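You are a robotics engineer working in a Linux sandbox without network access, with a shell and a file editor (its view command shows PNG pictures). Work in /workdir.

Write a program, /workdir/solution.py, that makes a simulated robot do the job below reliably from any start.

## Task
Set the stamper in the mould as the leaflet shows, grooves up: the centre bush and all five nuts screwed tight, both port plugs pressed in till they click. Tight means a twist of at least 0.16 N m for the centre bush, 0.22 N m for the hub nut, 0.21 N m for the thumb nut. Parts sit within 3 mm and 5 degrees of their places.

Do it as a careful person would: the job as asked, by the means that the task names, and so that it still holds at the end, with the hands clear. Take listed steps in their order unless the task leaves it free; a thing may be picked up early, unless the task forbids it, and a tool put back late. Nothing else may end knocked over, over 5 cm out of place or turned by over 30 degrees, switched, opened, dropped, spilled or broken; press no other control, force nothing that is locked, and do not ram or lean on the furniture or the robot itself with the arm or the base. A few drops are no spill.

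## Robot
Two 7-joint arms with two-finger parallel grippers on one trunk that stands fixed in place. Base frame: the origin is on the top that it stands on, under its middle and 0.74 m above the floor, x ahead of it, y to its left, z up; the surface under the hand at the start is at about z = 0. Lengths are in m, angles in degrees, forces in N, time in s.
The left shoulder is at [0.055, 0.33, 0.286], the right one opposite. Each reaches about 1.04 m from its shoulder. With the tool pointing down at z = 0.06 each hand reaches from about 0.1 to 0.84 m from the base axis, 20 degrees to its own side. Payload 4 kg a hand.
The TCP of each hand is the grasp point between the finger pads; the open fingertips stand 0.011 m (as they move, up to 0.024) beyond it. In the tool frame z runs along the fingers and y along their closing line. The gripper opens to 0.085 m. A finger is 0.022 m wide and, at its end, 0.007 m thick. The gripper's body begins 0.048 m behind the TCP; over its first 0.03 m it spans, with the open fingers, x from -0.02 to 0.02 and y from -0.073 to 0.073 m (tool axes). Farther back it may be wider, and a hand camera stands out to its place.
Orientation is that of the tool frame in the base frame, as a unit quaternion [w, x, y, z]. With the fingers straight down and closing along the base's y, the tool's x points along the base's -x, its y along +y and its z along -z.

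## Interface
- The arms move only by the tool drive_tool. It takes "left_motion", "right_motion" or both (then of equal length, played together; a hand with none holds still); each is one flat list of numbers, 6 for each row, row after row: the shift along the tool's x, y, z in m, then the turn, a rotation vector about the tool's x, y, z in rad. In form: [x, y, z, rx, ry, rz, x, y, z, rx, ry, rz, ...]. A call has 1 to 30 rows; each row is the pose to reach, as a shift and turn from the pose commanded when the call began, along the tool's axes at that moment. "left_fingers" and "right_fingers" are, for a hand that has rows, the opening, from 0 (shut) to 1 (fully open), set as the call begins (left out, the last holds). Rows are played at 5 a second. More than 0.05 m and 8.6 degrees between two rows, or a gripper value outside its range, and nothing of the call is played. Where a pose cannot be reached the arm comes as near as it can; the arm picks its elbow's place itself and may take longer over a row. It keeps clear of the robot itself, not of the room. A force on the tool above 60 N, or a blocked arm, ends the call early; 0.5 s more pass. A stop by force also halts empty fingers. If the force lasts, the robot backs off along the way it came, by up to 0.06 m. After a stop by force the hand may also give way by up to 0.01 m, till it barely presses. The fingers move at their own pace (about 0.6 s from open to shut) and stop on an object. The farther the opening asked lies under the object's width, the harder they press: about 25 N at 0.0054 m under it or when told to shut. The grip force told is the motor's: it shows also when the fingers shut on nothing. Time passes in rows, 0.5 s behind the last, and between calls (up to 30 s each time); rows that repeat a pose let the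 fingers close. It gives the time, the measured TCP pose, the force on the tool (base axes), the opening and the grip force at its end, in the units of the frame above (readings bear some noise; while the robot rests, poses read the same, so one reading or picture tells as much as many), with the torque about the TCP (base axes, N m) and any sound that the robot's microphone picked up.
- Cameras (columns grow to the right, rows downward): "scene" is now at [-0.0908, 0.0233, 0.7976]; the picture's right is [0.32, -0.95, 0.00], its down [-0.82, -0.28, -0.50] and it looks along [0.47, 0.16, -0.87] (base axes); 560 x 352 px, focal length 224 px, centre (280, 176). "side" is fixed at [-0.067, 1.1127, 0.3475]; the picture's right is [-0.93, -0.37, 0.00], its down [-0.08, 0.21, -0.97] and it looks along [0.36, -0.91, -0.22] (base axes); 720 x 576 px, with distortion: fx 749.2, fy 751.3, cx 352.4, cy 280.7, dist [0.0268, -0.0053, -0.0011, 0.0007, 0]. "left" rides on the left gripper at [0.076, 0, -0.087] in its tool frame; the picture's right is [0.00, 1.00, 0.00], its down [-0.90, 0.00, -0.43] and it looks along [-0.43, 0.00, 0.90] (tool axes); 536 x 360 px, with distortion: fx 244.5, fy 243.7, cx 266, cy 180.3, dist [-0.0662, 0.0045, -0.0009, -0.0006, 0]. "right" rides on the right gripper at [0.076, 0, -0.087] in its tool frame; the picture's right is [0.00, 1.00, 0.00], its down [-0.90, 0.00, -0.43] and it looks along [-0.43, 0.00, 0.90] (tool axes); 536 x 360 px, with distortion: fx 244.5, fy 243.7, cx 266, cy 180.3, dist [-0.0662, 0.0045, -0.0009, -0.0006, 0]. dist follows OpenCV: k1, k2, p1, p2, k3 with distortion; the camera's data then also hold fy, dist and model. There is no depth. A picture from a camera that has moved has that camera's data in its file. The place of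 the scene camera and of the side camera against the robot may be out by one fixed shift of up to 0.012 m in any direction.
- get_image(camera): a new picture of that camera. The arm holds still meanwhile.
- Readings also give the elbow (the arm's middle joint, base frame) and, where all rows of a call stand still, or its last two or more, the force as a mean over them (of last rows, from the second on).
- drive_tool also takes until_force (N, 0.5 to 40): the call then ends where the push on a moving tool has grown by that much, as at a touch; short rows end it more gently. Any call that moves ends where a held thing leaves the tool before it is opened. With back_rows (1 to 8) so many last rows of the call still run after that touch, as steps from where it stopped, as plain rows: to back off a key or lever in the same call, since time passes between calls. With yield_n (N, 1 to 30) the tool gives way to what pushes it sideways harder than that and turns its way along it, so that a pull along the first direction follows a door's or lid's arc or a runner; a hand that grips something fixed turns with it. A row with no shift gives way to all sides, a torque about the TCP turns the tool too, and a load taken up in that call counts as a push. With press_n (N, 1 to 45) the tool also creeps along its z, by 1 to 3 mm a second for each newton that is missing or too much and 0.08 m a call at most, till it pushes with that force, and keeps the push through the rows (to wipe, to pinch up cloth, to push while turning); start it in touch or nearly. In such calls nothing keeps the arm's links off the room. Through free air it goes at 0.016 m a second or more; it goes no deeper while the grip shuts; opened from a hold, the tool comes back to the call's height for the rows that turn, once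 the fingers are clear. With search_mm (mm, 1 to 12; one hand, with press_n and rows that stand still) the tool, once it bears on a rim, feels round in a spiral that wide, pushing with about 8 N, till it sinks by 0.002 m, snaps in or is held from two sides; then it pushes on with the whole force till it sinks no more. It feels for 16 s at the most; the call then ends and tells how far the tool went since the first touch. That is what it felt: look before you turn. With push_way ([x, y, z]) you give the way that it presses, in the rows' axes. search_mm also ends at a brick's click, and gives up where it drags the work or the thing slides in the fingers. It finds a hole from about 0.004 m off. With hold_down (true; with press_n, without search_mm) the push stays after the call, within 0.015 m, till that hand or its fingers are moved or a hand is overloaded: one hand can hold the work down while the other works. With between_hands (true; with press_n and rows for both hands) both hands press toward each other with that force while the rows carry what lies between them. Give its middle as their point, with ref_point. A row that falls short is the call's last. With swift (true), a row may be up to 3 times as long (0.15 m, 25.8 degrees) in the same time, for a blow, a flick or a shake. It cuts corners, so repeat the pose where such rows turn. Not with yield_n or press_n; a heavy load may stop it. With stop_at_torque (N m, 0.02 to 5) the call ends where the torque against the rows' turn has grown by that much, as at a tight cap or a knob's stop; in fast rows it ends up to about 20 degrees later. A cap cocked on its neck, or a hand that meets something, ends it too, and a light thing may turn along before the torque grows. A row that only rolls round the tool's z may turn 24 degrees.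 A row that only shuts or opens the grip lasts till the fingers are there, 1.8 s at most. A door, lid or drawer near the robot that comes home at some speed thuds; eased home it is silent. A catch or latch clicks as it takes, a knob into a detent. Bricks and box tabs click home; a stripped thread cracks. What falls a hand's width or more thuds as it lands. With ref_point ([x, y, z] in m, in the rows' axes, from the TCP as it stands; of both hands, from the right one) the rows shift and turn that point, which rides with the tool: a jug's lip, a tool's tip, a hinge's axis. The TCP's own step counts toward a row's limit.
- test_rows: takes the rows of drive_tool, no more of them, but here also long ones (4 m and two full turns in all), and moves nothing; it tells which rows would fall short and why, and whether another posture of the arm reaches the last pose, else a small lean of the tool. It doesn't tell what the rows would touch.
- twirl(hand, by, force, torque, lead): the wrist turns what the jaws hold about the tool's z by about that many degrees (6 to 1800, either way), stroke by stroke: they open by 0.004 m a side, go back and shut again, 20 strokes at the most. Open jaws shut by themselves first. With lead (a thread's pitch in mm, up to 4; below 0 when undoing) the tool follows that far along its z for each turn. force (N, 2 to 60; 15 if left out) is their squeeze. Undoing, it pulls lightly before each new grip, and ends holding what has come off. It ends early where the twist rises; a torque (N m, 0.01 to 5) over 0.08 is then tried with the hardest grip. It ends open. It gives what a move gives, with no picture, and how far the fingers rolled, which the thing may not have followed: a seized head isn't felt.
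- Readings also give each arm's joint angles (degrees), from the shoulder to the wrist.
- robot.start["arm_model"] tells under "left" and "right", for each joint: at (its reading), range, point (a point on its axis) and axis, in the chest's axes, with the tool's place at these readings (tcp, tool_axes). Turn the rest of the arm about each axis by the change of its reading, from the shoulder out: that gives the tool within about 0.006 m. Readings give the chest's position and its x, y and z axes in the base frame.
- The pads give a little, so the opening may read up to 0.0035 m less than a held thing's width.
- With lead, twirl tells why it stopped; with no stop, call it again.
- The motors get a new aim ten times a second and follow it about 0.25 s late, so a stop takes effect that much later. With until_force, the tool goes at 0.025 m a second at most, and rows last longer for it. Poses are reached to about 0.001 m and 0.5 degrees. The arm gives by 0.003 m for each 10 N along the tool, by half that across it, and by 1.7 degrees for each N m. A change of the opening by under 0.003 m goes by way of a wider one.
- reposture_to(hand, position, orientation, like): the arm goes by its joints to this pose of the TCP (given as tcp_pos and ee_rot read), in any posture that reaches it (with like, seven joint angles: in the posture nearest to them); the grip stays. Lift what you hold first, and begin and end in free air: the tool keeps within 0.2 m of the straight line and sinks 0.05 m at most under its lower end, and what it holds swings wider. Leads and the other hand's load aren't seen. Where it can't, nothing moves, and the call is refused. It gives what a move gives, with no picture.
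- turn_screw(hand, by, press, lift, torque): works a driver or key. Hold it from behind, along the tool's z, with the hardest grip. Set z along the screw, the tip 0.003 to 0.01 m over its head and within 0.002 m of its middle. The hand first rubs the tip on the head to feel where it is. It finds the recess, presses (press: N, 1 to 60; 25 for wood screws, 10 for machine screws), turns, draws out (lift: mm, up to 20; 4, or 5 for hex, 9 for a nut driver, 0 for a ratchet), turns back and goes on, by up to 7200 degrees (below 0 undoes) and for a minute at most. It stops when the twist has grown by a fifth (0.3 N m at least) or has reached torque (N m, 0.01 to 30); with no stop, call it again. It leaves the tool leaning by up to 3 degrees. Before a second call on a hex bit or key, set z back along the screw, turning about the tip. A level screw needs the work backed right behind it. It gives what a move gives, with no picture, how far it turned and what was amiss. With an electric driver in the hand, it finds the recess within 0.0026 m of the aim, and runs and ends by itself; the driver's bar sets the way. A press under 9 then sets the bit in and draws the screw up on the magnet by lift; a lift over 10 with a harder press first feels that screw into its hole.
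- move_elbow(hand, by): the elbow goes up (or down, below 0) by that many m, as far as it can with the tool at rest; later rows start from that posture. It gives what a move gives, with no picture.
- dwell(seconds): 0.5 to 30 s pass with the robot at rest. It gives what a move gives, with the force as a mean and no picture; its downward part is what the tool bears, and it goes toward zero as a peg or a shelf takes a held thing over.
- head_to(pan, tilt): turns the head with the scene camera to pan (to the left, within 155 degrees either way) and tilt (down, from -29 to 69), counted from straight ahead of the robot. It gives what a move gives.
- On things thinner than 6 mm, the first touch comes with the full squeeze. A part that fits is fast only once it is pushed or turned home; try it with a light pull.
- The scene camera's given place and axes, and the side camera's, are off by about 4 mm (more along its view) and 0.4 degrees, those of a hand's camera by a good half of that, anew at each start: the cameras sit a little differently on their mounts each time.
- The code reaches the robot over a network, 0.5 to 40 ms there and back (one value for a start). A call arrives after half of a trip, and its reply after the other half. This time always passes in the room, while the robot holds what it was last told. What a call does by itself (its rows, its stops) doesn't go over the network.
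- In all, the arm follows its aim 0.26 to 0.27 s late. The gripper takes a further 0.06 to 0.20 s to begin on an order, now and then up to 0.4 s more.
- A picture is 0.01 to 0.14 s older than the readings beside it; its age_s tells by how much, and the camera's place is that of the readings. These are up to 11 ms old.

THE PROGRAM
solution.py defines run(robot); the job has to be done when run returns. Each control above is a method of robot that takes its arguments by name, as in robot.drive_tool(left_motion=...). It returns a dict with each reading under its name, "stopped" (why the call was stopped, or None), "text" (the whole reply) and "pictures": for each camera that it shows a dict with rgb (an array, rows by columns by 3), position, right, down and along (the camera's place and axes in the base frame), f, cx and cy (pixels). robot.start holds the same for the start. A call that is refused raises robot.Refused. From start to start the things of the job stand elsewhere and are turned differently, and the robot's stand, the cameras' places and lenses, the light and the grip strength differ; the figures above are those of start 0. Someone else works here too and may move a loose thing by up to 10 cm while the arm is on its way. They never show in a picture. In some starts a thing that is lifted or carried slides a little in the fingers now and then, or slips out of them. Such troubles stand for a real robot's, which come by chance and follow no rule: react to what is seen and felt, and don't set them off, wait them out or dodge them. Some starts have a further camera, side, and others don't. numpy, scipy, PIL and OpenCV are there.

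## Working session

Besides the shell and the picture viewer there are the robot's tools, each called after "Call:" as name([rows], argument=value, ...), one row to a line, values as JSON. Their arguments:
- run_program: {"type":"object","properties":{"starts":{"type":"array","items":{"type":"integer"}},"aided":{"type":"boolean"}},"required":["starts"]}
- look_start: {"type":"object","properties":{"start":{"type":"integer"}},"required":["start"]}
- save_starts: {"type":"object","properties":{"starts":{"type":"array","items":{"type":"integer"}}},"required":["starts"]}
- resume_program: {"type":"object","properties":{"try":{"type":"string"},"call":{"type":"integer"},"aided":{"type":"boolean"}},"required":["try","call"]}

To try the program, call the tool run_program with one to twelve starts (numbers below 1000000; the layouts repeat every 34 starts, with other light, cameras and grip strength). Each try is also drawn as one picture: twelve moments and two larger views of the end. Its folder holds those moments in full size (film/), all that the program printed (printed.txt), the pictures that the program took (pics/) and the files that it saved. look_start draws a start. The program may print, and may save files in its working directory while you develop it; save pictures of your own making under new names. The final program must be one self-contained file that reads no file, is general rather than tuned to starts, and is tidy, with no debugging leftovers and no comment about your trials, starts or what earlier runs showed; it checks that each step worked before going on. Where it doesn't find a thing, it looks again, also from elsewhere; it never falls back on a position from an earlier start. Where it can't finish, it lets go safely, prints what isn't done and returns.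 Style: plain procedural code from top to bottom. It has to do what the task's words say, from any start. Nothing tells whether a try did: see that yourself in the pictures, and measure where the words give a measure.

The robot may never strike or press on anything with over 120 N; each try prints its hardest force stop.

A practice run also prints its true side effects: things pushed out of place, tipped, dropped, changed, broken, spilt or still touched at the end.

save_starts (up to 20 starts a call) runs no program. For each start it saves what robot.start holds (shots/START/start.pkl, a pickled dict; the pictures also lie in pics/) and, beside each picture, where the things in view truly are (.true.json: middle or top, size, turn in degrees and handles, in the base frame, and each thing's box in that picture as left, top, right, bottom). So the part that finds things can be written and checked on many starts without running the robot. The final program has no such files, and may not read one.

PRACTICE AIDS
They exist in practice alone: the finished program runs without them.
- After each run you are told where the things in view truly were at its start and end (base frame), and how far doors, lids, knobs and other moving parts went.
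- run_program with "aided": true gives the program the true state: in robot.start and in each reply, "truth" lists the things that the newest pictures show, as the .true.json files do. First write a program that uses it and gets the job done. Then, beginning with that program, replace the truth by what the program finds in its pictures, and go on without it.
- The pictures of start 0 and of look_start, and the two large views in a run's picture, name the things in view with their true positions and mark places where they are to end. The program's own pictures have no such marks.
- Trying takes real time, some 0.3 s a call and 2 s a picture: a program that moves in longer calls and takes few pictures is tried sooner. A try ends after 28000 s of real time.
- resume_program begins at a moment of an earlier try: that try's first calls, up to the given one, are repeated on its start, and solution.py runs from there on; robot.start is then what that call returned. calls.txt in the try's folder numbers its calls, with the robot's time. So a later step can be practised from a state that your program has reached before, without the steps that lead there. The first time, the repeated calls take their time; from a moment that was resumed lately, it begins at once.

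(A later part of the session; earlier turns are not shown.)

```bash
cd /workdir; dev/T 021_start6 495 968 log 130 300 | grep -vE 'scan|seek ->|sweep_part|put -> True' | head -64
```

```text
 495 607 reach_for -> left [57.4 0.1 -17.4 -8. -0. ] cramped=False span=18 to [440.3 148.2 28. ]
 495 608 pick_up #220 0.98 c=[172.8 531.5 41.5] tilt 0/0 err=[-0.2 0.5 -0.5] 
 501 612 measure_grip #224 1.04 c=[173.1 531.3 72.6] tilt 0/0 err=[-0.9 -0.7 0.6] d=[-0.4 -0. -0.2] 0.2deg
 501 612 pick_up -> True p=[174.1 532.8 94.2] F=[0.3 -0.8 -0.5] M=[-2. -6. -1.] gap=17.7 g=32.8
 504 614 DROP sleeve [351.1 448.3 99.6]
 504 614 ! #227 heard: thud
 509 616 put -> False
 509 616 let_go foot=157.1 p=[422. 341.8 194.1] F=[-0.3 -0.1 0.8] M=[1. 0. -4.] gap=0.0 g=26.3
 511 617 seek sleeve
 523 638 find_trays -> ['[196.9 525.9 0. ] tilt 0.0 yaw 76.5','[158.8 -74.5 0. ] tilt 0.0 yaw 98.8']
 543 655 examine -> True c=[353.7 446.2 14.9] tilt 0/0 err=[-1.3 0.2 -1.1]
 552 661 reach_for -> left [21.5 0.1 -1.5 -0.1 0.1] cramped=False span=18 to [440.3 148.2 28. ]
 552 661 pick_up #258 0.98 c=[353.7 446.4 14.9] tilt 0/0 err=[-1.3 0.4 -1.1] 
 558 667 measure_grip #262 1.03 c=[353.6 445.3 45.8] tilt 0/0 err=[-0.4 0.3 -0.2] d=[-0.7 0. -0.4] 0.1deg
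 558 667 pick_up -> True p=[354.6 445.6 67.1] F=[-0.7 -0.9 -0.5] M=[0. 3. -1.] gap=18.1 g=32.3
 561 670 measure_grip #265 0.86 c=[439.5 148.1 111. ] tilt 0/0 err=[-0.5 0.1 0. ] d=[0.1 0. -0.2] 0.1deg
 563 676 ! #267 stopped in (left hand): TOUCH
 568 676 let_go foot=28.2 p=[441.6 147.4 64.5] F=[0.4 0.2 -0.1] M=[0. 2. 1.] gap=18.1 g=32.9
 571 678 glance #270 0.81 c=[440.6 148.3 42.7] tilt 0/0 err=[-1.4 0.3 -1.3] 
 571 678 ===== sleeve (-82,82)
 578 683 reach_for -> left [55.2 0.1 -65.2 -8. -0. ] cramped=False span=18 to [276.2 312.1 28. ]
 578 684 pick_up #276 0.99 c=[184.2 579.9 41.5] tilt 0/0 err=[-0.8 -0.1 -0.5] 
 584 688 measure_grip #280 1.04 c=[184.8 579.9 71.8] tilt 0/0 err=[-1.2 -0.1 -0.2] d=[0.1 -0. -0.1] 0.2deg
 584 688 pick_up -> True p=[185.9 579.8 94.2] F=[0. 0.6 -0.1] M=[1. 0. -1.] gap=18.1 g=32.7
 584 690 ! #282 stopped in (left hand): the held thing left the tool =M
 587 690 put -> False
 587 690 let_go foot=99.9 p=[268.1 471.8 137.6] F=[-0.3 -0.3 -0.1] M=[0. -1. 1.] gap=0.0 g=26.7
 589 691 seek sleeve
 600 704 find_trays -> ['[197.1 525.1 0. ] tilt 0.0 yaw -103.6','[158.8 -74.5 0. ] tilt 0.0 yaw 98.8']
 619 721 examine -> True c=[205.8 569. 33.5] tilt 90/90 err=[-1.2 -0. -0.5]
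 634 738 reach_for -> left [56.9 0.1 -4.5 -20.2 0. ] cramped=True span=18 to [162.8 130.1 9. ]
 634 739 pick_up #310 0.47 c=[205.4 568.5 33.5] tilt 90/90 err=[-1.6 -0.5 -0.5] 
 634 739 pick_up -> False p=[206. 570.3 92.6] F=[-0.6 0.4 0.7] M=[-3. 0. -1.] gap=24.0 g=0.0
 634 739 seek sleeve
 647 750 examine -> True c=[231.8 563.7 33.4] tilt 90/90 err=[-1.2 -0.3 -0.6]
 664 770 ! #325 stopped in (left hand): the held thing left the tool =M
 672 775 reach_for -> left [52.7 0.1 -4.7 -10.4 0. ] cramped=True span=18 to [162.8 130.1 9. ]
 672 776 pick_up #332 0.75 c=[232.3 572.5 33.4] tilt 90/90 err=[-0.7 -0.5 -0.6] 
 672 776 pick_up -> False p=[232.5 564.6 92.6] F=[-1.3 -1.8 0.9] M=[0. -2. -7.] gap=24.3 g=1.3
 672 776 seek sleeve
 686 787 examine -> True c=[232.4 572.1 33.1] tilt 89/90 err=[-0.6 -0.9 -0.9]
 702 805 reach_for -> left [53. 0.1 -4.3 -21. -0. ] cramped=True span=18 to [162.8 130.1 9. ]
 702 805 pick_up #348 0.31 c=[227.2 568.8 33.1] tilt 89/90 err=[-5.8 -4.2 -0.9] 
 702 805 pick_up -> False p=[233. 574.4 91.6] F=[-1.1 0.3 0.4] M=[5. -1. -7.] gap=23.7 g=0.1
 702 805 seek sleeve
 714 817 examine -> False c=[232.4 572.1 33.1] tilt 89/90 err=[-4.6 -51.9 -0.9]
 725 827 find_trays -> ['[225.7 581.1 0. ] tilt 0.0 yaw -104.3','[158.8 -74.5 0. ] tilt 0.0 yaw 98.8']
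 740 841 examine -> True c=[236.1 623.4 33.2] tilt 89/90 err=[-0.9 -0.6 -0.8]
 757 858 reach_for -> left [56.6 0.1 -3.5 -48.9 -0. ] cramped=True span=18 to [298.3 -209.9 0. ]
 757 859 pick_up #384 0.04 c=[236.1 623.4 33.2] tilt 89/90 err=[-12.9 -17.6 -0.8] 
 757 859 pick_up -> False p=[249.1 643.6 93.9] F=[-3.7 1.8 2.6] M=[0. -4. -1.] gap=23.2 g=0.0
 757 859 seek sleeve
 770 869 examine -> True c=[275.6 626.9 32.9] tilt 90/90 err=[-0.4 -0.1 -1.1]
 784 884 reach_for -> left [52.7 0.1 -4.6 -20.1 0. ] cramped=True span=18 to [162.8 130.1 9. ]
 784 885 pick_up #396 0.52 c=[275.5 625.9 32.9] tilt 90/90 err=[-1.5 -1.1 -1.1] 
 784 885 pick_up -> False p=[275.9 629.2 92.8] F=[-4.1 0.7 2.3] M=[-4. -2. -5.] gap=23.7 g=0.1
 784 885 seek sleeve
 796 898 examine -> False c=[275.6 626.9 32.9] tilt 90/90 err=[-14.4 -48.1 -1.1]
 805 908 find_trays -> ['[276.4 633.7 0. ] tilt 0.0 yaw -107.3','[158.8 -74.5 0. ] tilt 0.0 yaw 98.8']
 822 922 examine -> True c=[288.7 674.7 33.4] tilt 86/90 err=[-1.3 -0.3 -0.6]
 828 928 reach_for -> left [54.6 0.1 -3.5 -40.7 -0. ] cramped=False span=18 to [298.3 -209.9 0. ]
 828 929 pick_up #426 0.11 c=[289.4 673. 33.4] tilt 86/90 err=[-1.6 -2. -0.6] 
 828 929 pick_up -> False p=[299.4 690.5 93.8] F=[-2.8 0.6 1. ] M=[0. 3. -5.] gap=29.0 g=0.2
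 828 929 seek sleeve
```

```bash
cd /workdir && ls && wc -l src/* && cat dev/build.sh && cat src/1_models.py
```

```text
dev
pics
runs
shots
solution.py
src
start0
  250 src/1_models.py
  373 src/2_motion.py
  376 src/3_vision.py
  194 src/4_finding.py
  345 src/5_handling.py
   85 src/6_job.py
 1623 total
cd /workdir; cat src/[0-9]_*.py > dev/sol.py; cat dev/sol.py "$@" > solution.py
"""Sets a stamper in its mould, step by step as the leaflet shows.

Lengths are in m and angles in degrees. A pose is a 4 x 4 matrix in the base frame; a thing's own
frame has its origin in the middle of its foot and z up.
"""
import functools
import itertools

import cv2
import numpy as np
from scipy.spatial.transform import Rotation

MM = 0.001
HANDS = ('left', 'right')
SIDE = {'left': 1, 'right': -1}
OTHER = {'left': 'right', 'right': 'left'}

# The robot
UPPER_ARM, FOREARM, WRIST_TO_TCP = 0.421, 0.314, 0.3095
FULL_GAP, PAD_HALF_WIDTH, PAD_LENGTH = 0.085, 0.011, 0.0375
CAMERA_MOUNT = np.array([[0, -0.90266, -0.43035, 0.0756],
                         [1, 0, 0, 0],
                         [0, -0.43035, 0.90266, -0.0869],
                         [0, 0, 0, 1]])

# The mould and the two trays, in their own frames (mm)
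PLATE_TOP, PLATEN_TOP, STUD_TOP, TRAY_TOP = 28, 58, 82, 26
STUDS = [(82, 82), (-82, -82), (82, -82), (-82, 82)]
PILLAR_HOLES = [(85, 135), (85, -135)]
PORTS = {'red': (-45, 135), 'blue': (-45, -135)}
TRAY_SLOTS = {
    'sleeve tray': [('sleeve', x, 25, TRAY_TOP) for x in (-100, -50, 0, 50)]
                   + [('pin', -20, -25, 4), ('pillar', 100, -25, 8), ('pillar', 40, -25, 8)],
    'nut tray': [('thumb nut', x, 25, TRAY_TOP) for x in (100, 50, 0, -50)]}

# The parts (mm). profile: (radius, height) from foot to top; bore: radius of the hole along the
# axis; width: between the pads; zone: the heights between which the pads may lie. levels: the
# foot's height in the mould where it meets the rim of its seat, where it is let go, and at home.
# thread: its lead, and the twist (N m) that counts as tight.
PLUG = dict(profile=[(4.3, 0), (4.3, 14), (11, 14), (11, 34)], bore=0, width=22, zone=(17, 34),
            levels=(28, 18, 14))
PARTS = {
    'bush': dict(profile=[(14.8, 0), (14.8, 30), (10.8, 30), (10.8, 54)], bore=4, colour='brass',
                 width=21.5, zone=(33, 54), levels=(58, 33, 28), thread=(1.5, 0.16)),
    'stamper': dict(profile=[(100, 0), (100, 1), (18, 1), (18, 13)], bore=12, colour='steel',
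                    width=36, zone=(3.5, 13), levels=(82, 58, 58)),
    'hub nut': dict(profile=[(20, 0), (20, 14)], bore=12, colour='black',
                    width=40, zone=(3, 14), levels=(82, 76, 71), thread=(1.5, 0.22)),
    'pin': dict(profile=[(2, 0), (3.5, 3), (3.5, 73), (2, 76)], bore=0, colour='steel',
                width=7, zone=(50, 73), levels=(85, 41, 28)),
    'sleeve': dict(profile=[(9, 0), (9, 31)], bore=5, colour='black',
                   width=18, zone=(12, 31), levels=(82, 28, 28)),
    'ring': dict(profile=[(106, 0), (106, 12)], bore=88, colour='orange',
                 width=41.5, zone=(2.5, 12), levels=(82, 59, 59)),
    'thumb nut': dict(profile=[(8.5, 0), (8.5, 5), (14, 5), (14, 16)], bore=4.5, colour='brass',
                      width=27.5, zone=(3, 16), levels=(83, 79, 71), thread=(1.25, 0.21)),
    'pillar': dict(profile=[(6.5, 0), (6.5, 18), (11, 18), (11, 87), (8, 90)], bore=0, colour='steel',
                   width=22, zone=(45, 86), levels=(28, 10, 10)),
    'red plug': dict(PLUG, colour='red'),
    'blue plug': dict(PLUG, colour='blue')}

# The leaflet's steps in their order: a part and its place in the mould
STEPS = ([(kind, (0, 0)) for kind in ('bush', 'stamper', 'hub nut', 'pin')]
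         + [('sleeve', stud) for stud in STUDS] + [('ring', (0, 0))]
         + [('thumb nut', stud) for stud in STUDS] + [('pillar', hole) for hole in PILLAR_HOLES]
         + [(f'{colour} plug', port) for colour, port in PORTS.items()])

# What the program knows as it goes: the robot, its last readings, both hands and the things found.
state = {}


# ---------------------------------------------------------------------------------------------
# Poses and shapes
# ---------------------------------------------------------------------------------------------

def shift(x=0.0, y=0.0, z=0.0):
    """A pure shift; arrays give a stack of poses."""
    x, y, z = np.broadcast_arrays(x, y, z)
    pose = np.tile(np.eye(4), x.shape + (1, 1))
    pose[..., 0, 3], pose[..., 1, 3], pose[..., 2, 3] = x, y, z
    return pose


def turn(axis, angle):
    """A pure turn about 'x', 'y' or 'z'; an array gives a stack of poses."""
    i, j = {'x': (1, 2), 'y': (2, 0), 'z': (0, 1)}[axis]
    pose = np.tile(np.eye(4), np.shape(angle) + (1, 1))
    pose[..., i, i] = pose[..., j, j] = cos(angle)
    pose[..., j, i], pose[..., i, j] = sin(angle), -sin(angle)
    return pose


def sin(angle):
    return np.sin(np.radians(angle))


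def cos(angle):
    return np.cos(np.radians(angle))


def angle_of(y, x):
    return np.degrees(np.arctan2(y, x))


def wrap(angle):
    return (angle + 180) % 360 - 180


def length(vectors):
    return np.sqrt(dot(vectors, vectors))


def unit(vectors):
    return vectors / (length(vectors)[..., None] + 1e-12)


def dot(a, b):
    return np.einsum('...i,...i', a, b)


def inverse(pose):
    return np.linalg.inv(pose)


def rotated(pose, vectors):
    return vectors @ np.swapaxes(pose[..., :3, :3], -1, -2)


def placed(pose, points):
    """Points given in a frame (or in each of a stack of frames), in the frame around it."""
    return rotated(pose, np.atleast_2d(points)) + pose[..., None, :3, 3]


def nudge(step):
    """The pose for a shift (m) and a rotation vector (rad), six numbers in all."""
    pose = shift(*step.T[:3])
    pose[..., :3, :3] = Rotation.from_rotvec(step[..., 3:]).as_matrix()
    return pose


def tilt_of(pose):
    return np.degrees(np.arccos(np.clip(pose[..., 2, 2], -1, 1)))


def yaw_of(pose):
    return angle_of(pose[..., 1, 0], pose[..., 0, 0])


def angle_between(a, b):
    trace = (a[..., :3, :3] * b[..., :3, :3]).sum((-1, -2))
    return np.degrees(np.arccos(np.clip((trace - 1) / 2, -1, 1)))


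def attitude(azimuth, lean=0.0, roll=0.0):
    """A tool that points down, its camera toward azimuth; lean swings the camera upward."""
    return turn('z', azimuth) @ turn('x', roll) @ turn('y', -np.asarray(lean)) @ turn('x', 180)


def grid(*axes):
    return [values.ravel() for values in np.meshgrid(*axes, indexing='ij')]


def circle(x, y, z, radius, count=16):
    """Points of a level circle given in mm, each with its tangent: count x 6, in m."""
    a = np.arange(count) * 360 / count
    points = np.c_[x + radius * cos(a), y + radius * sin(a), np.full(count, z)] * MM
    return np.c_[points, -sin(a), cos(a), np.zeros(count)]


def line(start, end, count):
    """Points of a straight line given in mm, each with its tangent."""
    start, way = np.array(start, float), np.subtract(end, start)
    points = start + way * (np.arange(count)[:, None] + 0.5) / count
    return np.c_[points * MM, np.tile(unit(way), (count, 1))]


def rectangle(half_x, half_y, z, pitch):
    corners = [(half_x, half_y, z), (-half_x, half_y, z), (-half_x, -half_y, z), (half_x, -half_y, z)]
    return np.vstack([line(corners[i - 1], corners[i], int(2 * (half_x if i % 2 else half_y) / pitch))
                      for i in range(4)])


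def drum(x, y, radius, low, high):
    count = 12 if radius < 30 else 32
    return np.vstack([circle(x, y, z, radius, count)[:, :3] for z in (low, high)])


def block(xs, ys, zs):
    return np.column_stack(grid(xs, ys, zs)) * MM


def height_of(kind):
    return PARTS[kind]['profile'][-1][1] * MM


def radius_of(kind):
    return max(radius for radius, _ in PARTS[kind]['profile']) * MM


def is_large(kind):
    return radius_of(kind) > 0.05


def middle_of(thing):
    return placed(thing['pose'], [0, 0, height_of(thing['kind']) / 2])[0]


@functools.lru_cache
def pieces(kind):
    """A thing's body as convex pieces, each given by its corner points."""
    if kind == 'mould':
        return ([block((-120, 120), (-160, 160), (0, PLATE_TOP)), drum(0, 0, 86, 0, PLATEN_TOP)]
                + [drum(x, y, 4, 0, STUD_TOP) for x, y in STUDS])
    if kind in TRAY_SLOTS:
        return [block((-130, 130), (-52, 52), (0, TRAY_TOP))]
    if kind == 'stamper stand':
        return [drum(0, 0, 60, 0, 44), drum(0, 0, 10, 0, 54)]
    if kind == 'ring stand':
        return [block((-106, 106), (-75, 75), (0, 25))]
    if kind == 'ring':
        band = np.stack([circle(0, 0, z, r, 32)[:, :3] for r in (88, 106) for z in (0, 12)], 1)
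        return ([np.vstack([band[i - 1], band[i]]) for i in range(32)]
                + [drum(x, y, 13.5, 0, 12) for x, y in STUDS])
    profile = PARTS[kind]['profile']
    return [np.vstack([drum(0, 0, r0, z0, z0), drum(0, 0, r1, z1, z1)])
            for (r0, z0), (r1, z1) in zip(profile, profile[1:]) if z1 > z0]


def fingertip(gap):
    """How far the fingertips stand beyond the TCP at this opening."""
    return np.sqrt(0.0575 ** 2 - (gap / 2 - 0.0057) ** 2) - 0.0331


@functools.lru_cache
def hand_pieces(gap):
    """The hand as convex pieces in the tool frame, each given by points over its skin."""
    tip, pad = fingertip(gap) / MM, gap / 2 / MM
    # Each piece runs between two sections (z, half of x, least y, most y) and has that many layers.
    finger = [((tip, 11, pad, pad + 7.5), (tip - 38, 11, pad, pad + 7.5), 6),
              ((tip - 6, 7, pad + 7, pad + 9), (tip - 38, 8, pad + 7, pad + 19), 5),
              ((tip - 37, 14, pad, pad + 20), (tip - 52, 19, pad, pad + 32), 3),
              ((tip - 52, 19, pad, pad + 32), (-85, 20, 8, 70), 4)]
    body = [((-50, 20, 0, 30), (-85, 30, 0, 40), 2),
            ((-85, 42, 0, 42), (-350, 44, 0, 44), 12)]
    result = []
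    for first, last, layers in finger + body:
        points = np.vstack([block(np.linspace(-x, x, 4), (y0, y1), z)
                            for z, x, y0, y1 in np.linspace(first, last, layers)])
        result += [points, points * [1, -1, 1]]
    return result + [block((45, 70, 98), (-25, 0, 25), (-78, -100, -125))]
```

```bash
cd /workdir && cat src/2_motion.py
```

```text
# ---------------------------------------------------------------------------------------------
# What the arms can reach, and what is in their way
# ---------------------------------------------------------------------------------------------

MAP_CELL, MAP_CORNER, MAP_SHAPE = 0.002, np.array([-0.2, -1.1]), (1100, 600)


def relief(margins, without=None, keep_out=True):
    """Height maps of the bench with all things known, one for each margin around them.

    For moving they also hold the zones to keep out of; for seeing, the robot's own feet.
    """
    bodies = [placed(thing['pose'], piece) for thing in state['things']
              if thing is not without and thing['pose'] is not None for piece in pieces(thing['kind'])]
    if keep_out and state['mould']['pose'] is not None:
        # Behind the mould the leaflet leans back toward a wall; beside the mat stand other benches.
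        around = [block((170 + 12 * i, 600), (-360, 280), (0, 30 * i + 30)) for i in range(10)]
        around += [block((290, 900), (-1500, 1500), (0, 2000))]
        around += [block((-400, 600), (side * 680, side * 1500), (0, 190)) for side in (1, -1)]
        bodies += [placed(state['mould']['pose'], piece) for piece in around]
    if not keep_out:
        bodies += [drum(*state[hand]['shoulder'][:2] / MM, 48, 0, 300) for hand in HANDS] + [drum(0, 0, 55, 0, 110)]
    heights = np.zeros(MAP_SHAPE, np.float32)
    for body in sorted(bodies, key=lambda points: points[:, 2].max()):
        corners = np.round((body[:, :2] - MAP_CORNER) / MAP_CELL).astype(np.int32)
        cv2.fillConvexPoly(heights, cv2.convexHull(corners), float(body[:, 2].max()))
    sizes = [2 * round(margin / MAP_CELL) + 1 for margin in margins]
    return [cv2.dilate(heights, cv2.getStructuringElement(cv2.MORPH_ELLIPSE, (n, n))) for n in sizes]


def height_at(heights, points):
    cells = np.round((points[..., :2] - MAP_CORNER) / MAP_CELL).astype(int)
    return heights[cells[..., 1].clip(0, MAP_SHAPE[0] - 1), cells[..., 0].clip(0, MAP_SHAPE[1] - 1)]


def headroom(heights, poses, points):
    """For each pose, how far the lowest of the points that ride with it stays over the relief."""
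    points = placed(poses, points)
    return (points[..., 2] - height_at(heights, points)).min(-1)


def to_polar(hand, poses):
    """Poses as the wrist's distance and bearing from the shoulder, height, twist, lean and roll."""
    wrist = poses[..., :3, 3] - WRIST_TO_TCP * poses[..., :3, 2] - state[hand]['shoulder']
    bearing = angle_of(wrist[..., 1], wrist[..., 0])
    azimuth = angle_of(poses[..., 0, 1], -poses[..., 1, 1])
    return np.stack([length(wrist[..., :2]), bearing, poses[..., 2, 3], wrap(azimuth - bearing),
                     angle_of(poses[..., 2, 0], -poses[..., 2, 2]),
                     -np.degrees(np.arcsin(poses[..., 2, 1]))], -1)


def from_polar(hand, polar):
    distance, bearing, z, twist, lean, roll = np.moveaxis(np.asarray(polar, float), -1, 0)
    poses = attitude(bearing + twist, lean, roll)
    wrist = state[hand]['shoulder'][:2] + np.stack([distance * cos(bearing), distance * sin(bearing)], -1)
    poses[..., :2, 3] = wrist + WRIST_TO_TCP * poses[..., :2, 2]
    poses[..., 2, 3] = z
    return poses


def posture(hand, poses):
    """With the elbow up: how many degrees the joints keep from their ends, and the elbow's place."""
    along, across = poses[:, :3, 2], poses[:, :3, 0]
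    wrist = poses[:, :3, 3] - WRIST_TO_TCP * along - state[hand]['shoulder']
    out, up = unit(wrist * [1, 1, 0]), np.array([0, 0, 1.0])
    fold = (length(wrist) ** 2 - UPPER_ARM ** 2 - FOREARM ** 2) / (2 * UPPER_ARM * FOREARM)
    j4 = np.degrees(np.arccos(fold.clip(-1, 1)))
    j2 = (angle_of(length(wrist[:, :2]), wrist[:, 2])
          - angle_of(FOREARM * sin(j4), UPPER_ARM + FOREARM * cos(j4)))
    forearm = sin(j2 + j4)[:, None] * out + cos(j2 + j4)[:, None] * up
    sideways = np.cross(up, out)
    j5 = angle_of(dot(along, sideways), dot(along, np.cross(sideways, forearm)))
    j6 = np.degrees(np.arccos(dot(along, forearm).clip(-1, 1)))
    j7 = angle_of(dot(across, np.cross(along, forearm)), dot(across, forearm))
    twist = to_polar(hand, poses)[:, 3]
    slack = np.min([143 - j4, j4 - 18, 100 - abs(j5), 113 - j6, j6 - 12, 160 - abs(j7), 170 - abs(twist)], 0)
    return slack, state[hand]['shoulder'] + UPPER_ARM * (sin(j2)[:, None] * out + cos(j2)[:, None] * up)


def distance_to_rod(points, start, end):
    way = np.subtract(end, start)
    share = (dot(points - start, way) / dot(way, way)).clip(0, 1)
    return length(points - start - share[..., None] * way)


def body_clearance(hand, poses, points, elbows):
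    """For each pose, how far the points that ride with the tool keep from the robot itself."""
    points = placed(poses, points)
    rods = [(state[h]['shoulder'] * [1, 1, 0], state[h]['shoulder'], 0.05) for h in HANDS]
    rods += [(state[hand]['shoulder'], elbows[:, None], 0.05),
             ((0, 0, 0), (0, 0, 0.05), 0.055), ((0, 0, 0.09), (0.07, 0, 0.09), 0.03),
             ((0, 0, 0.1), (-0.1, 0, 0.8), 0.03)]
    return np.min([distance_to_rod(points, a, b).min(-1) - radius for a, b, radius in rods], 0)


def strain(hand, poses, gaps, maps):
    """How awkward each pose of the tool is: infinite where it cannot or must not be taken."""
    slack, elbows = posture(hand, poses)
    points = np.vstack([piece for gap in gaps for piece in hand_pieces(gap)])
    cost = np.where((slack > 0) & (tilt_of(poses) > 85), np.maximum(0, 1 - slack / 15), np.inf)
    cost += ((180 - tilt_of(poses)) / 45) ** 4 + (to_polar(hand, poses)[:, 3] / 140) ** 4
    for heights, price in zip(maps, (np.inf, 3, 1)):
        able = np.isfinite(cost)
        cost[able] += np.where(headroom(heights, poses[able], points) > 0.0005, 0, price)
    able = np.isfinite(cost)
    clearance = body_clearance(hand, poses[able], points[::3], elbows[able])
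    cost[able] += np.where(clearance > 0.003, 6 * np.maximum(0, 1 - clearance / 0.06) ** 2, np.inf)
    return cost


def effort(hand, poses, start=None):
    """A small cost for the way from the start (or from where the hand is) to each pose."""
    change = abs(to_polar(hand, poses) - to_polar(hand, state[hand]['pose'] if start is None else start))
    return change[..., 1] / 100 + change[..., 3] / 200


def row_marks(path):
    """How many full rows it takes to each pose of a path."""
    rows = np.maximum(length(np.diff(path[:, :3, 3], axis=0)) / 0.044, angle_between(path[:-1], path[1:]) / 8)
    return np.r_[0, np.cumsum(rows + 1e-6)]


def in_rows(path, pace):
    """Rows along a path of poses at that share of full speed, easing in and out."""
    marks = row_marks(path) / pace
    shares = np.r_[0.5, np.ones(max(0, int(np.ceil(marks[-1] - 1.15)))), 0.5, 0.15]
    at = np.interp(np.cumsum(shares) / shares.sum() * marks[-1], marks, np.arange(len(path)))
    before = np.minimum(at.astype(int), len(path) - 2)
    return np.array([between(path[i], path[i + 1], t - i) for i, t in zip(before, at)])


def between(start, end, share):
    spin = Rotation.from_matrix(start[:3, :3].T @ end[:3, :3]).as_rotvec()
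    pose = start @ nudge(np.r_[0, 0, 0, share * spin])
    pose[:3, 3] += share * (end[:3, 3] - start[:3, 3])
    return pose


def riders(gap, load):
    """Points of the hand and of what it holds, in the tool frame."""
    points = np.vstack(hand_pieces(gap))[::2]
    if load is None:
        return points
    body = np.vstack(pieces(load['kind']))
    body[:, 2] -= 0.2 * length(body[:, :2])  # a wide part may tip in the fingers
    return np.vstack([points, placed(load['in hand'], body)])


def routes(hand, start, goal, gap, load=None):
    """Rows of the ways from start to goal that swing about the shoulder and pass over everything, shortest first."""
    points = riders(gap, load)
    heights, = relief([0.014], without=load)
    first, last = to_polar(hand, start), to_polar(hand, goal)
    share = np.linspace(0, 1, 61)[:, None]
    bulge = np.minimum(1, 4 * np.minimum(share, 1 - share))[:, 0]
    found = []
    for distance in (None, 0.3, 0.42, 0.55):
        polar = first + (last - first) * share
        if distance:
            polar[:, 3:] = (first + (last - first) * (2 * share - 0.5).clip(0, 1))[:, 3:]
            polar[:, 0] += bulge * (distance - polar[:, 0])
        path = from_polar(hand, polar)
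        needed, marks = path[:, 2, 3] + 0.015 - headroom(heights, path, points), row_marks(path)
        needed = np.where(abs(marks - marks[:, None]) < 0.8, needed, 0).max(1).clip(path[:, 2, 3])
        path[:, 2, 3] = np.minimum(np.maximum.accumulate(needed), np.maximum.accumulate(needed[::-1])[::-1])
        path = np.concatenate([[start], path, [goal]])
        slack, elbows = posture(hand, path)
        clearance = body_clearance(hand, path, points, elbows)
        if slack.min() >= min(-3, slack[0] - 1) and clearance.min() >= min(0.03, *clearance[[0, -1]] - 0.004):
            found.append(in_rows(path, 0.4 if load and is_large(load['kind']) else 1))
    return sorted(found, key=len)


# ---------------------------------------------------------------------------------------------
# Moving
# ---------------------------------------------------------------------------------------------

def reading(hand, name):
    return np.array(state['readings'][f'{hand}_{name}'], float)[()]


def position_of(hand):
    return reading(hand, 'tcp_pos') - state[hand]['bias']


def as_rows(hand, poses):
    """The rows that take a hand through the poses, from the pose commanded now."""
    steps = inverse(state[hand]['pose']) @ np.asarray(poses)
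    return np.c_[steps[:, :3, 3], Rotation.from_matrix(steps[:, :3, :3]).as_rotvec()]


def motion(hand, rows):
    return {f'{hand}_motion': rows.round(6).ravel().tolist()}


def camera_pose(picture):
    pose = shift(*picture['position'])
    pose[:3, :3] = np.column_stack([picture['right'], picture['down'], picture['along']])
    return pose


def tool_pose(picture):
    """The tool's pose, from the place of its camera."""
    pose = camera_pose(picture) @ inverse(CAMERA_MOUNT)
    pose[:3, :3] = Rotation.from_matrix(pose[:3, :3]).as_matrix()
    return pose


def take_over_pose(hand, doubt):
    """Takes the measured pose as the commanded one, which it is to within the doubt."""
    state[hand]['pose'] = tool_pose(state['robot'].get_image(camera=hand)['pictures'][hand])
    state[hand]['variance'] = doubt ** 2


def drive(hand, poses, gap=None, **options):
    """Plays the poses as rows. Gives why the call ended early, or None."""
    arm, poses = state[hand], np.asarray(poses)
    if gap is not None:
        arm['gap'] = gap
        options[f'{hand}_fingers'] = float(gap / FULL_GAP)
    for part in np.array_split(poses, -(-len(poses) // 30)):
        track = np.concatenate([[arm['pose']], part])
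        reply = state['readings'] = state['robot'].drive_tool(**motion(hand, as_rows(hand, part)), **options)
        state['clicks'] += any(word in str(reply.get('heard')) for word in ('snap', 'click'))
        stop = reply['stopped'] or ('out of reach' if 'out of reach' in reply['text'] else None)
        arm['pose'] = part[-1].copy()
        if stop and "row's line" in stop:
            arm['pose'][2, 3] = position_of(hand)[2] - 0.0003 * reading(hand, 'wrist_force')[2]
        elif stop or 'press_n' in options:
            take_over_pose(hand, 0.0003 if stop else 0.002)
            arm['pose'][2, 3] -= 0 if stop else 0.00035 * reading(hand, 'wrist_force')[2]
        else:
            # The tool rests scattered about the commanded pose, the more so the faster it came.
            steps = length(np.diff(track[:, :3, 3], axis=0))
            arm['variance'] += (0.0015 * steps.sum()) ** 2
            if steps.sum() > 0.003 and length(reading(hand, 'wrist_force')) < 5:
                scatter = 0.0005 if steps[-3:].max() < 0.0035 else 0.0013
                gain = arm['variance'] / (arm['variance'] + scatter ** 2)
                arm['pose'][:3, 3] += gain * (position_of(hand) - arm['pose'][:3, 3])
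                arm['variance'] *= 1 - gain
        if stop:
            return stop
    return None


def glide(hand, goal, step=0.02, **options):
    """Goes straight to the goal in even rows."""
    start = state[hand]['pose']
    count = int(max(length(goal[:3, 3] - start[:3, 3]) / step, angle_between(start, goal) / 6)) + 1
    return drive(hand, [between(start, goal, (i + 1) / count) for i in range(count)], **options)


def above(pose, by):
    return shift(z=by) @ pose


def rise(hand, by, **options):
    return glide(hand, above(state[hand]['pose'], by), 0.012, **options)


def lower(hand, goal, step=0.012, **options):
    """Comes down on the goal from right above it, the last few millimetres slowly."""
    above = max(0, state[hand]['pose'][2, 3] - goal[2, 3])
    heights = np.r_[np.arange(0, min(above, 0.006), min(step, 0.002)), np.arange(0.006, above, step), above]
    return drive(hand, shift(z=heights[::-1]) @ goal, **options)


def set_fingers(hand, gap):
    """Opens or shuts the fingers, and gives the opening that they come to."""
    drive(hand, [state[hand]['pose']], gap)
    return float(reading(hand, 'finger_gap'))


def holds(hand):
    part = state[hand]['load']
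    return part is not None and abs(reading(hand, 'finger_gap') - part['gaps'][0]) < 0.004


def playable(hand, *legs):
    """Whether the robot says that it can take the hand along these legs from where it is."""
    rows = as_rows(hand, [pose for leg in legs for pose in leg[::-max(3, -(-len(leg) // 12))][::-1]])
    # The test takes turns at face value: they have to run on past half a turn, and end before a full one.
    for i in range(1, len(rows)):
        onward = rows[i, 3:] - 2 * np.pi * unit(rows[i, 3:])
        if length(onward - rows[i - 1, 3:]) < length(rows[i, 3:] - rows[i - 1, 3:]):
            rows[i, 3:] = onward
    rows = rows[np.maximum.accumulate(length(rows[:, 3:])) < 5.2]
    try:
        reply = state['robot'].test_rows(**motion(hand, rows))
    except state['robot'].Refused:
        return False
    return f'{hand} hand would fall short' not in reply


def straighten(hand):
    """Brings the elbow, which wanders off to one side as the hand swings and turns, back over the arm."""
    arm = state[hand]
    _, elbows = posture(hand, arm['pose'][None])
    if abs(reading(hand, 'joint angles')[2]) < 40 and length(elbows[0] - reading(hand, 'elbow')) < 0.15:
        return
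    room = headroom(relief([0.04], without=arm['load'])[0], arm['pose'], riders(FULL_GAP, arm['load']))
    if room < 0.05:
        rise(hand, min(0.05 - room, 0.12))
    _, bearing, _, twist, _, _ = -SIDE[hand] * to_polar(hand, arm['pose'])
    try:
        state['readings'] = state['robot'].reposture_to(
            hand=hand, position=(arm['pose'][:3, 3] + arm['bias']).tolist(), like=[bearing, 25, 0, 90, 0, 65, twist],
            orientation=np.roll(Rotation.from_matrix(arm['pose'][:3, :3]).as_quat(), 1).tolist())
        take_over_pose(hand, 0.001)
    except state['robot'].Refused:
        pass


def travel(hand, goal, gap=None, then=()):
    """Takes the hand through the air to the goal, if it can go on from there along the legs in `then`."""
    arm = state[hand]
    straighten(hand)
    for rows in routes(hand, arm['pose'], goal, max(gap or 0, reading(hand, 'finger_gap')), arm['load']):
        if not state[OTHER[hand]]['parked']:
            park(OTHER[hand])
        if playable(hand, rows, *then):
            arm['parked'] = False
            return drive(hand, rows, gap) is None
        if then and playable(hand, rows):
            break
    return False


def unwind(hand):
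    """Rolls the wrist back toward the middle of its range."""
    roll = -SIDE[hand] * reading(hand, 'joint angles')[6]
    if abs(roll) > 80:
        drive(hand, state[hand]['pose'] @ turn('z', np.sign(roll) * np.arange(20, abs(roll) - 40, 20)))


def park(hand):
    """Swings an arm out to its own side, clear of the bench and of the other arm."""
    arm = state[hand]
    goal = from_polar(hand, [0.42, 100 * SIDE[hand], 0.25, 0, 0, 0])
    for _ in range(4):
        straighten(hand)
        for rows in routes(hand, arm['pose'], goal, reading(hand, 'finger_gap'), arm['load']):
            if playable(hand, rows):
                arm['parked'] = drive(hand, rows) is None
                break
        if arm['parked']:
            return
        rise(hand, 0.04)
        unwind(hand)
        polar = to_polar(hand, arm['pose'])
        glide(hand, from_polar(hand, polar + [np.clip(0.42 - polar[0], -0.04, 0.04), 0, 0, 0, 0, 0]), until_force=10)
    raise RuntimeError(f'the {hand} arm cannot be moved out of the way')


def go_to_best(hands, poses, cost, gaps, maps, over):
    """Takes one of the hands so far over the handiest of the poses. Gives that hand and pose, or None twice.

    An empty hand opens to the widest of the gaps on its way.
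    """
    costs = cost + np.array([strain(hand, poses, gaps, maps) + effort(hand, poses) + 2 * state[hand]['parked']
                             for hand in hands])
    for _ in range(12):
        which, best = np.unravel_index(np.argmin(costs), costs.shape)
        hand, pose = hands[which], poses[best]
        if np.isinf(costs[which, best]) or state[hand]['load'] and not holds(hand):
            break
        if travel(hand, above(pose, over), None if state[hand]['load'] else max(gaps), then=[[pose]]):
            return hand, pose
        costs[which] += 3 * (angle_between(poses, pose) < 35)
        costs[which, best] = np.inf
    return None, None
```

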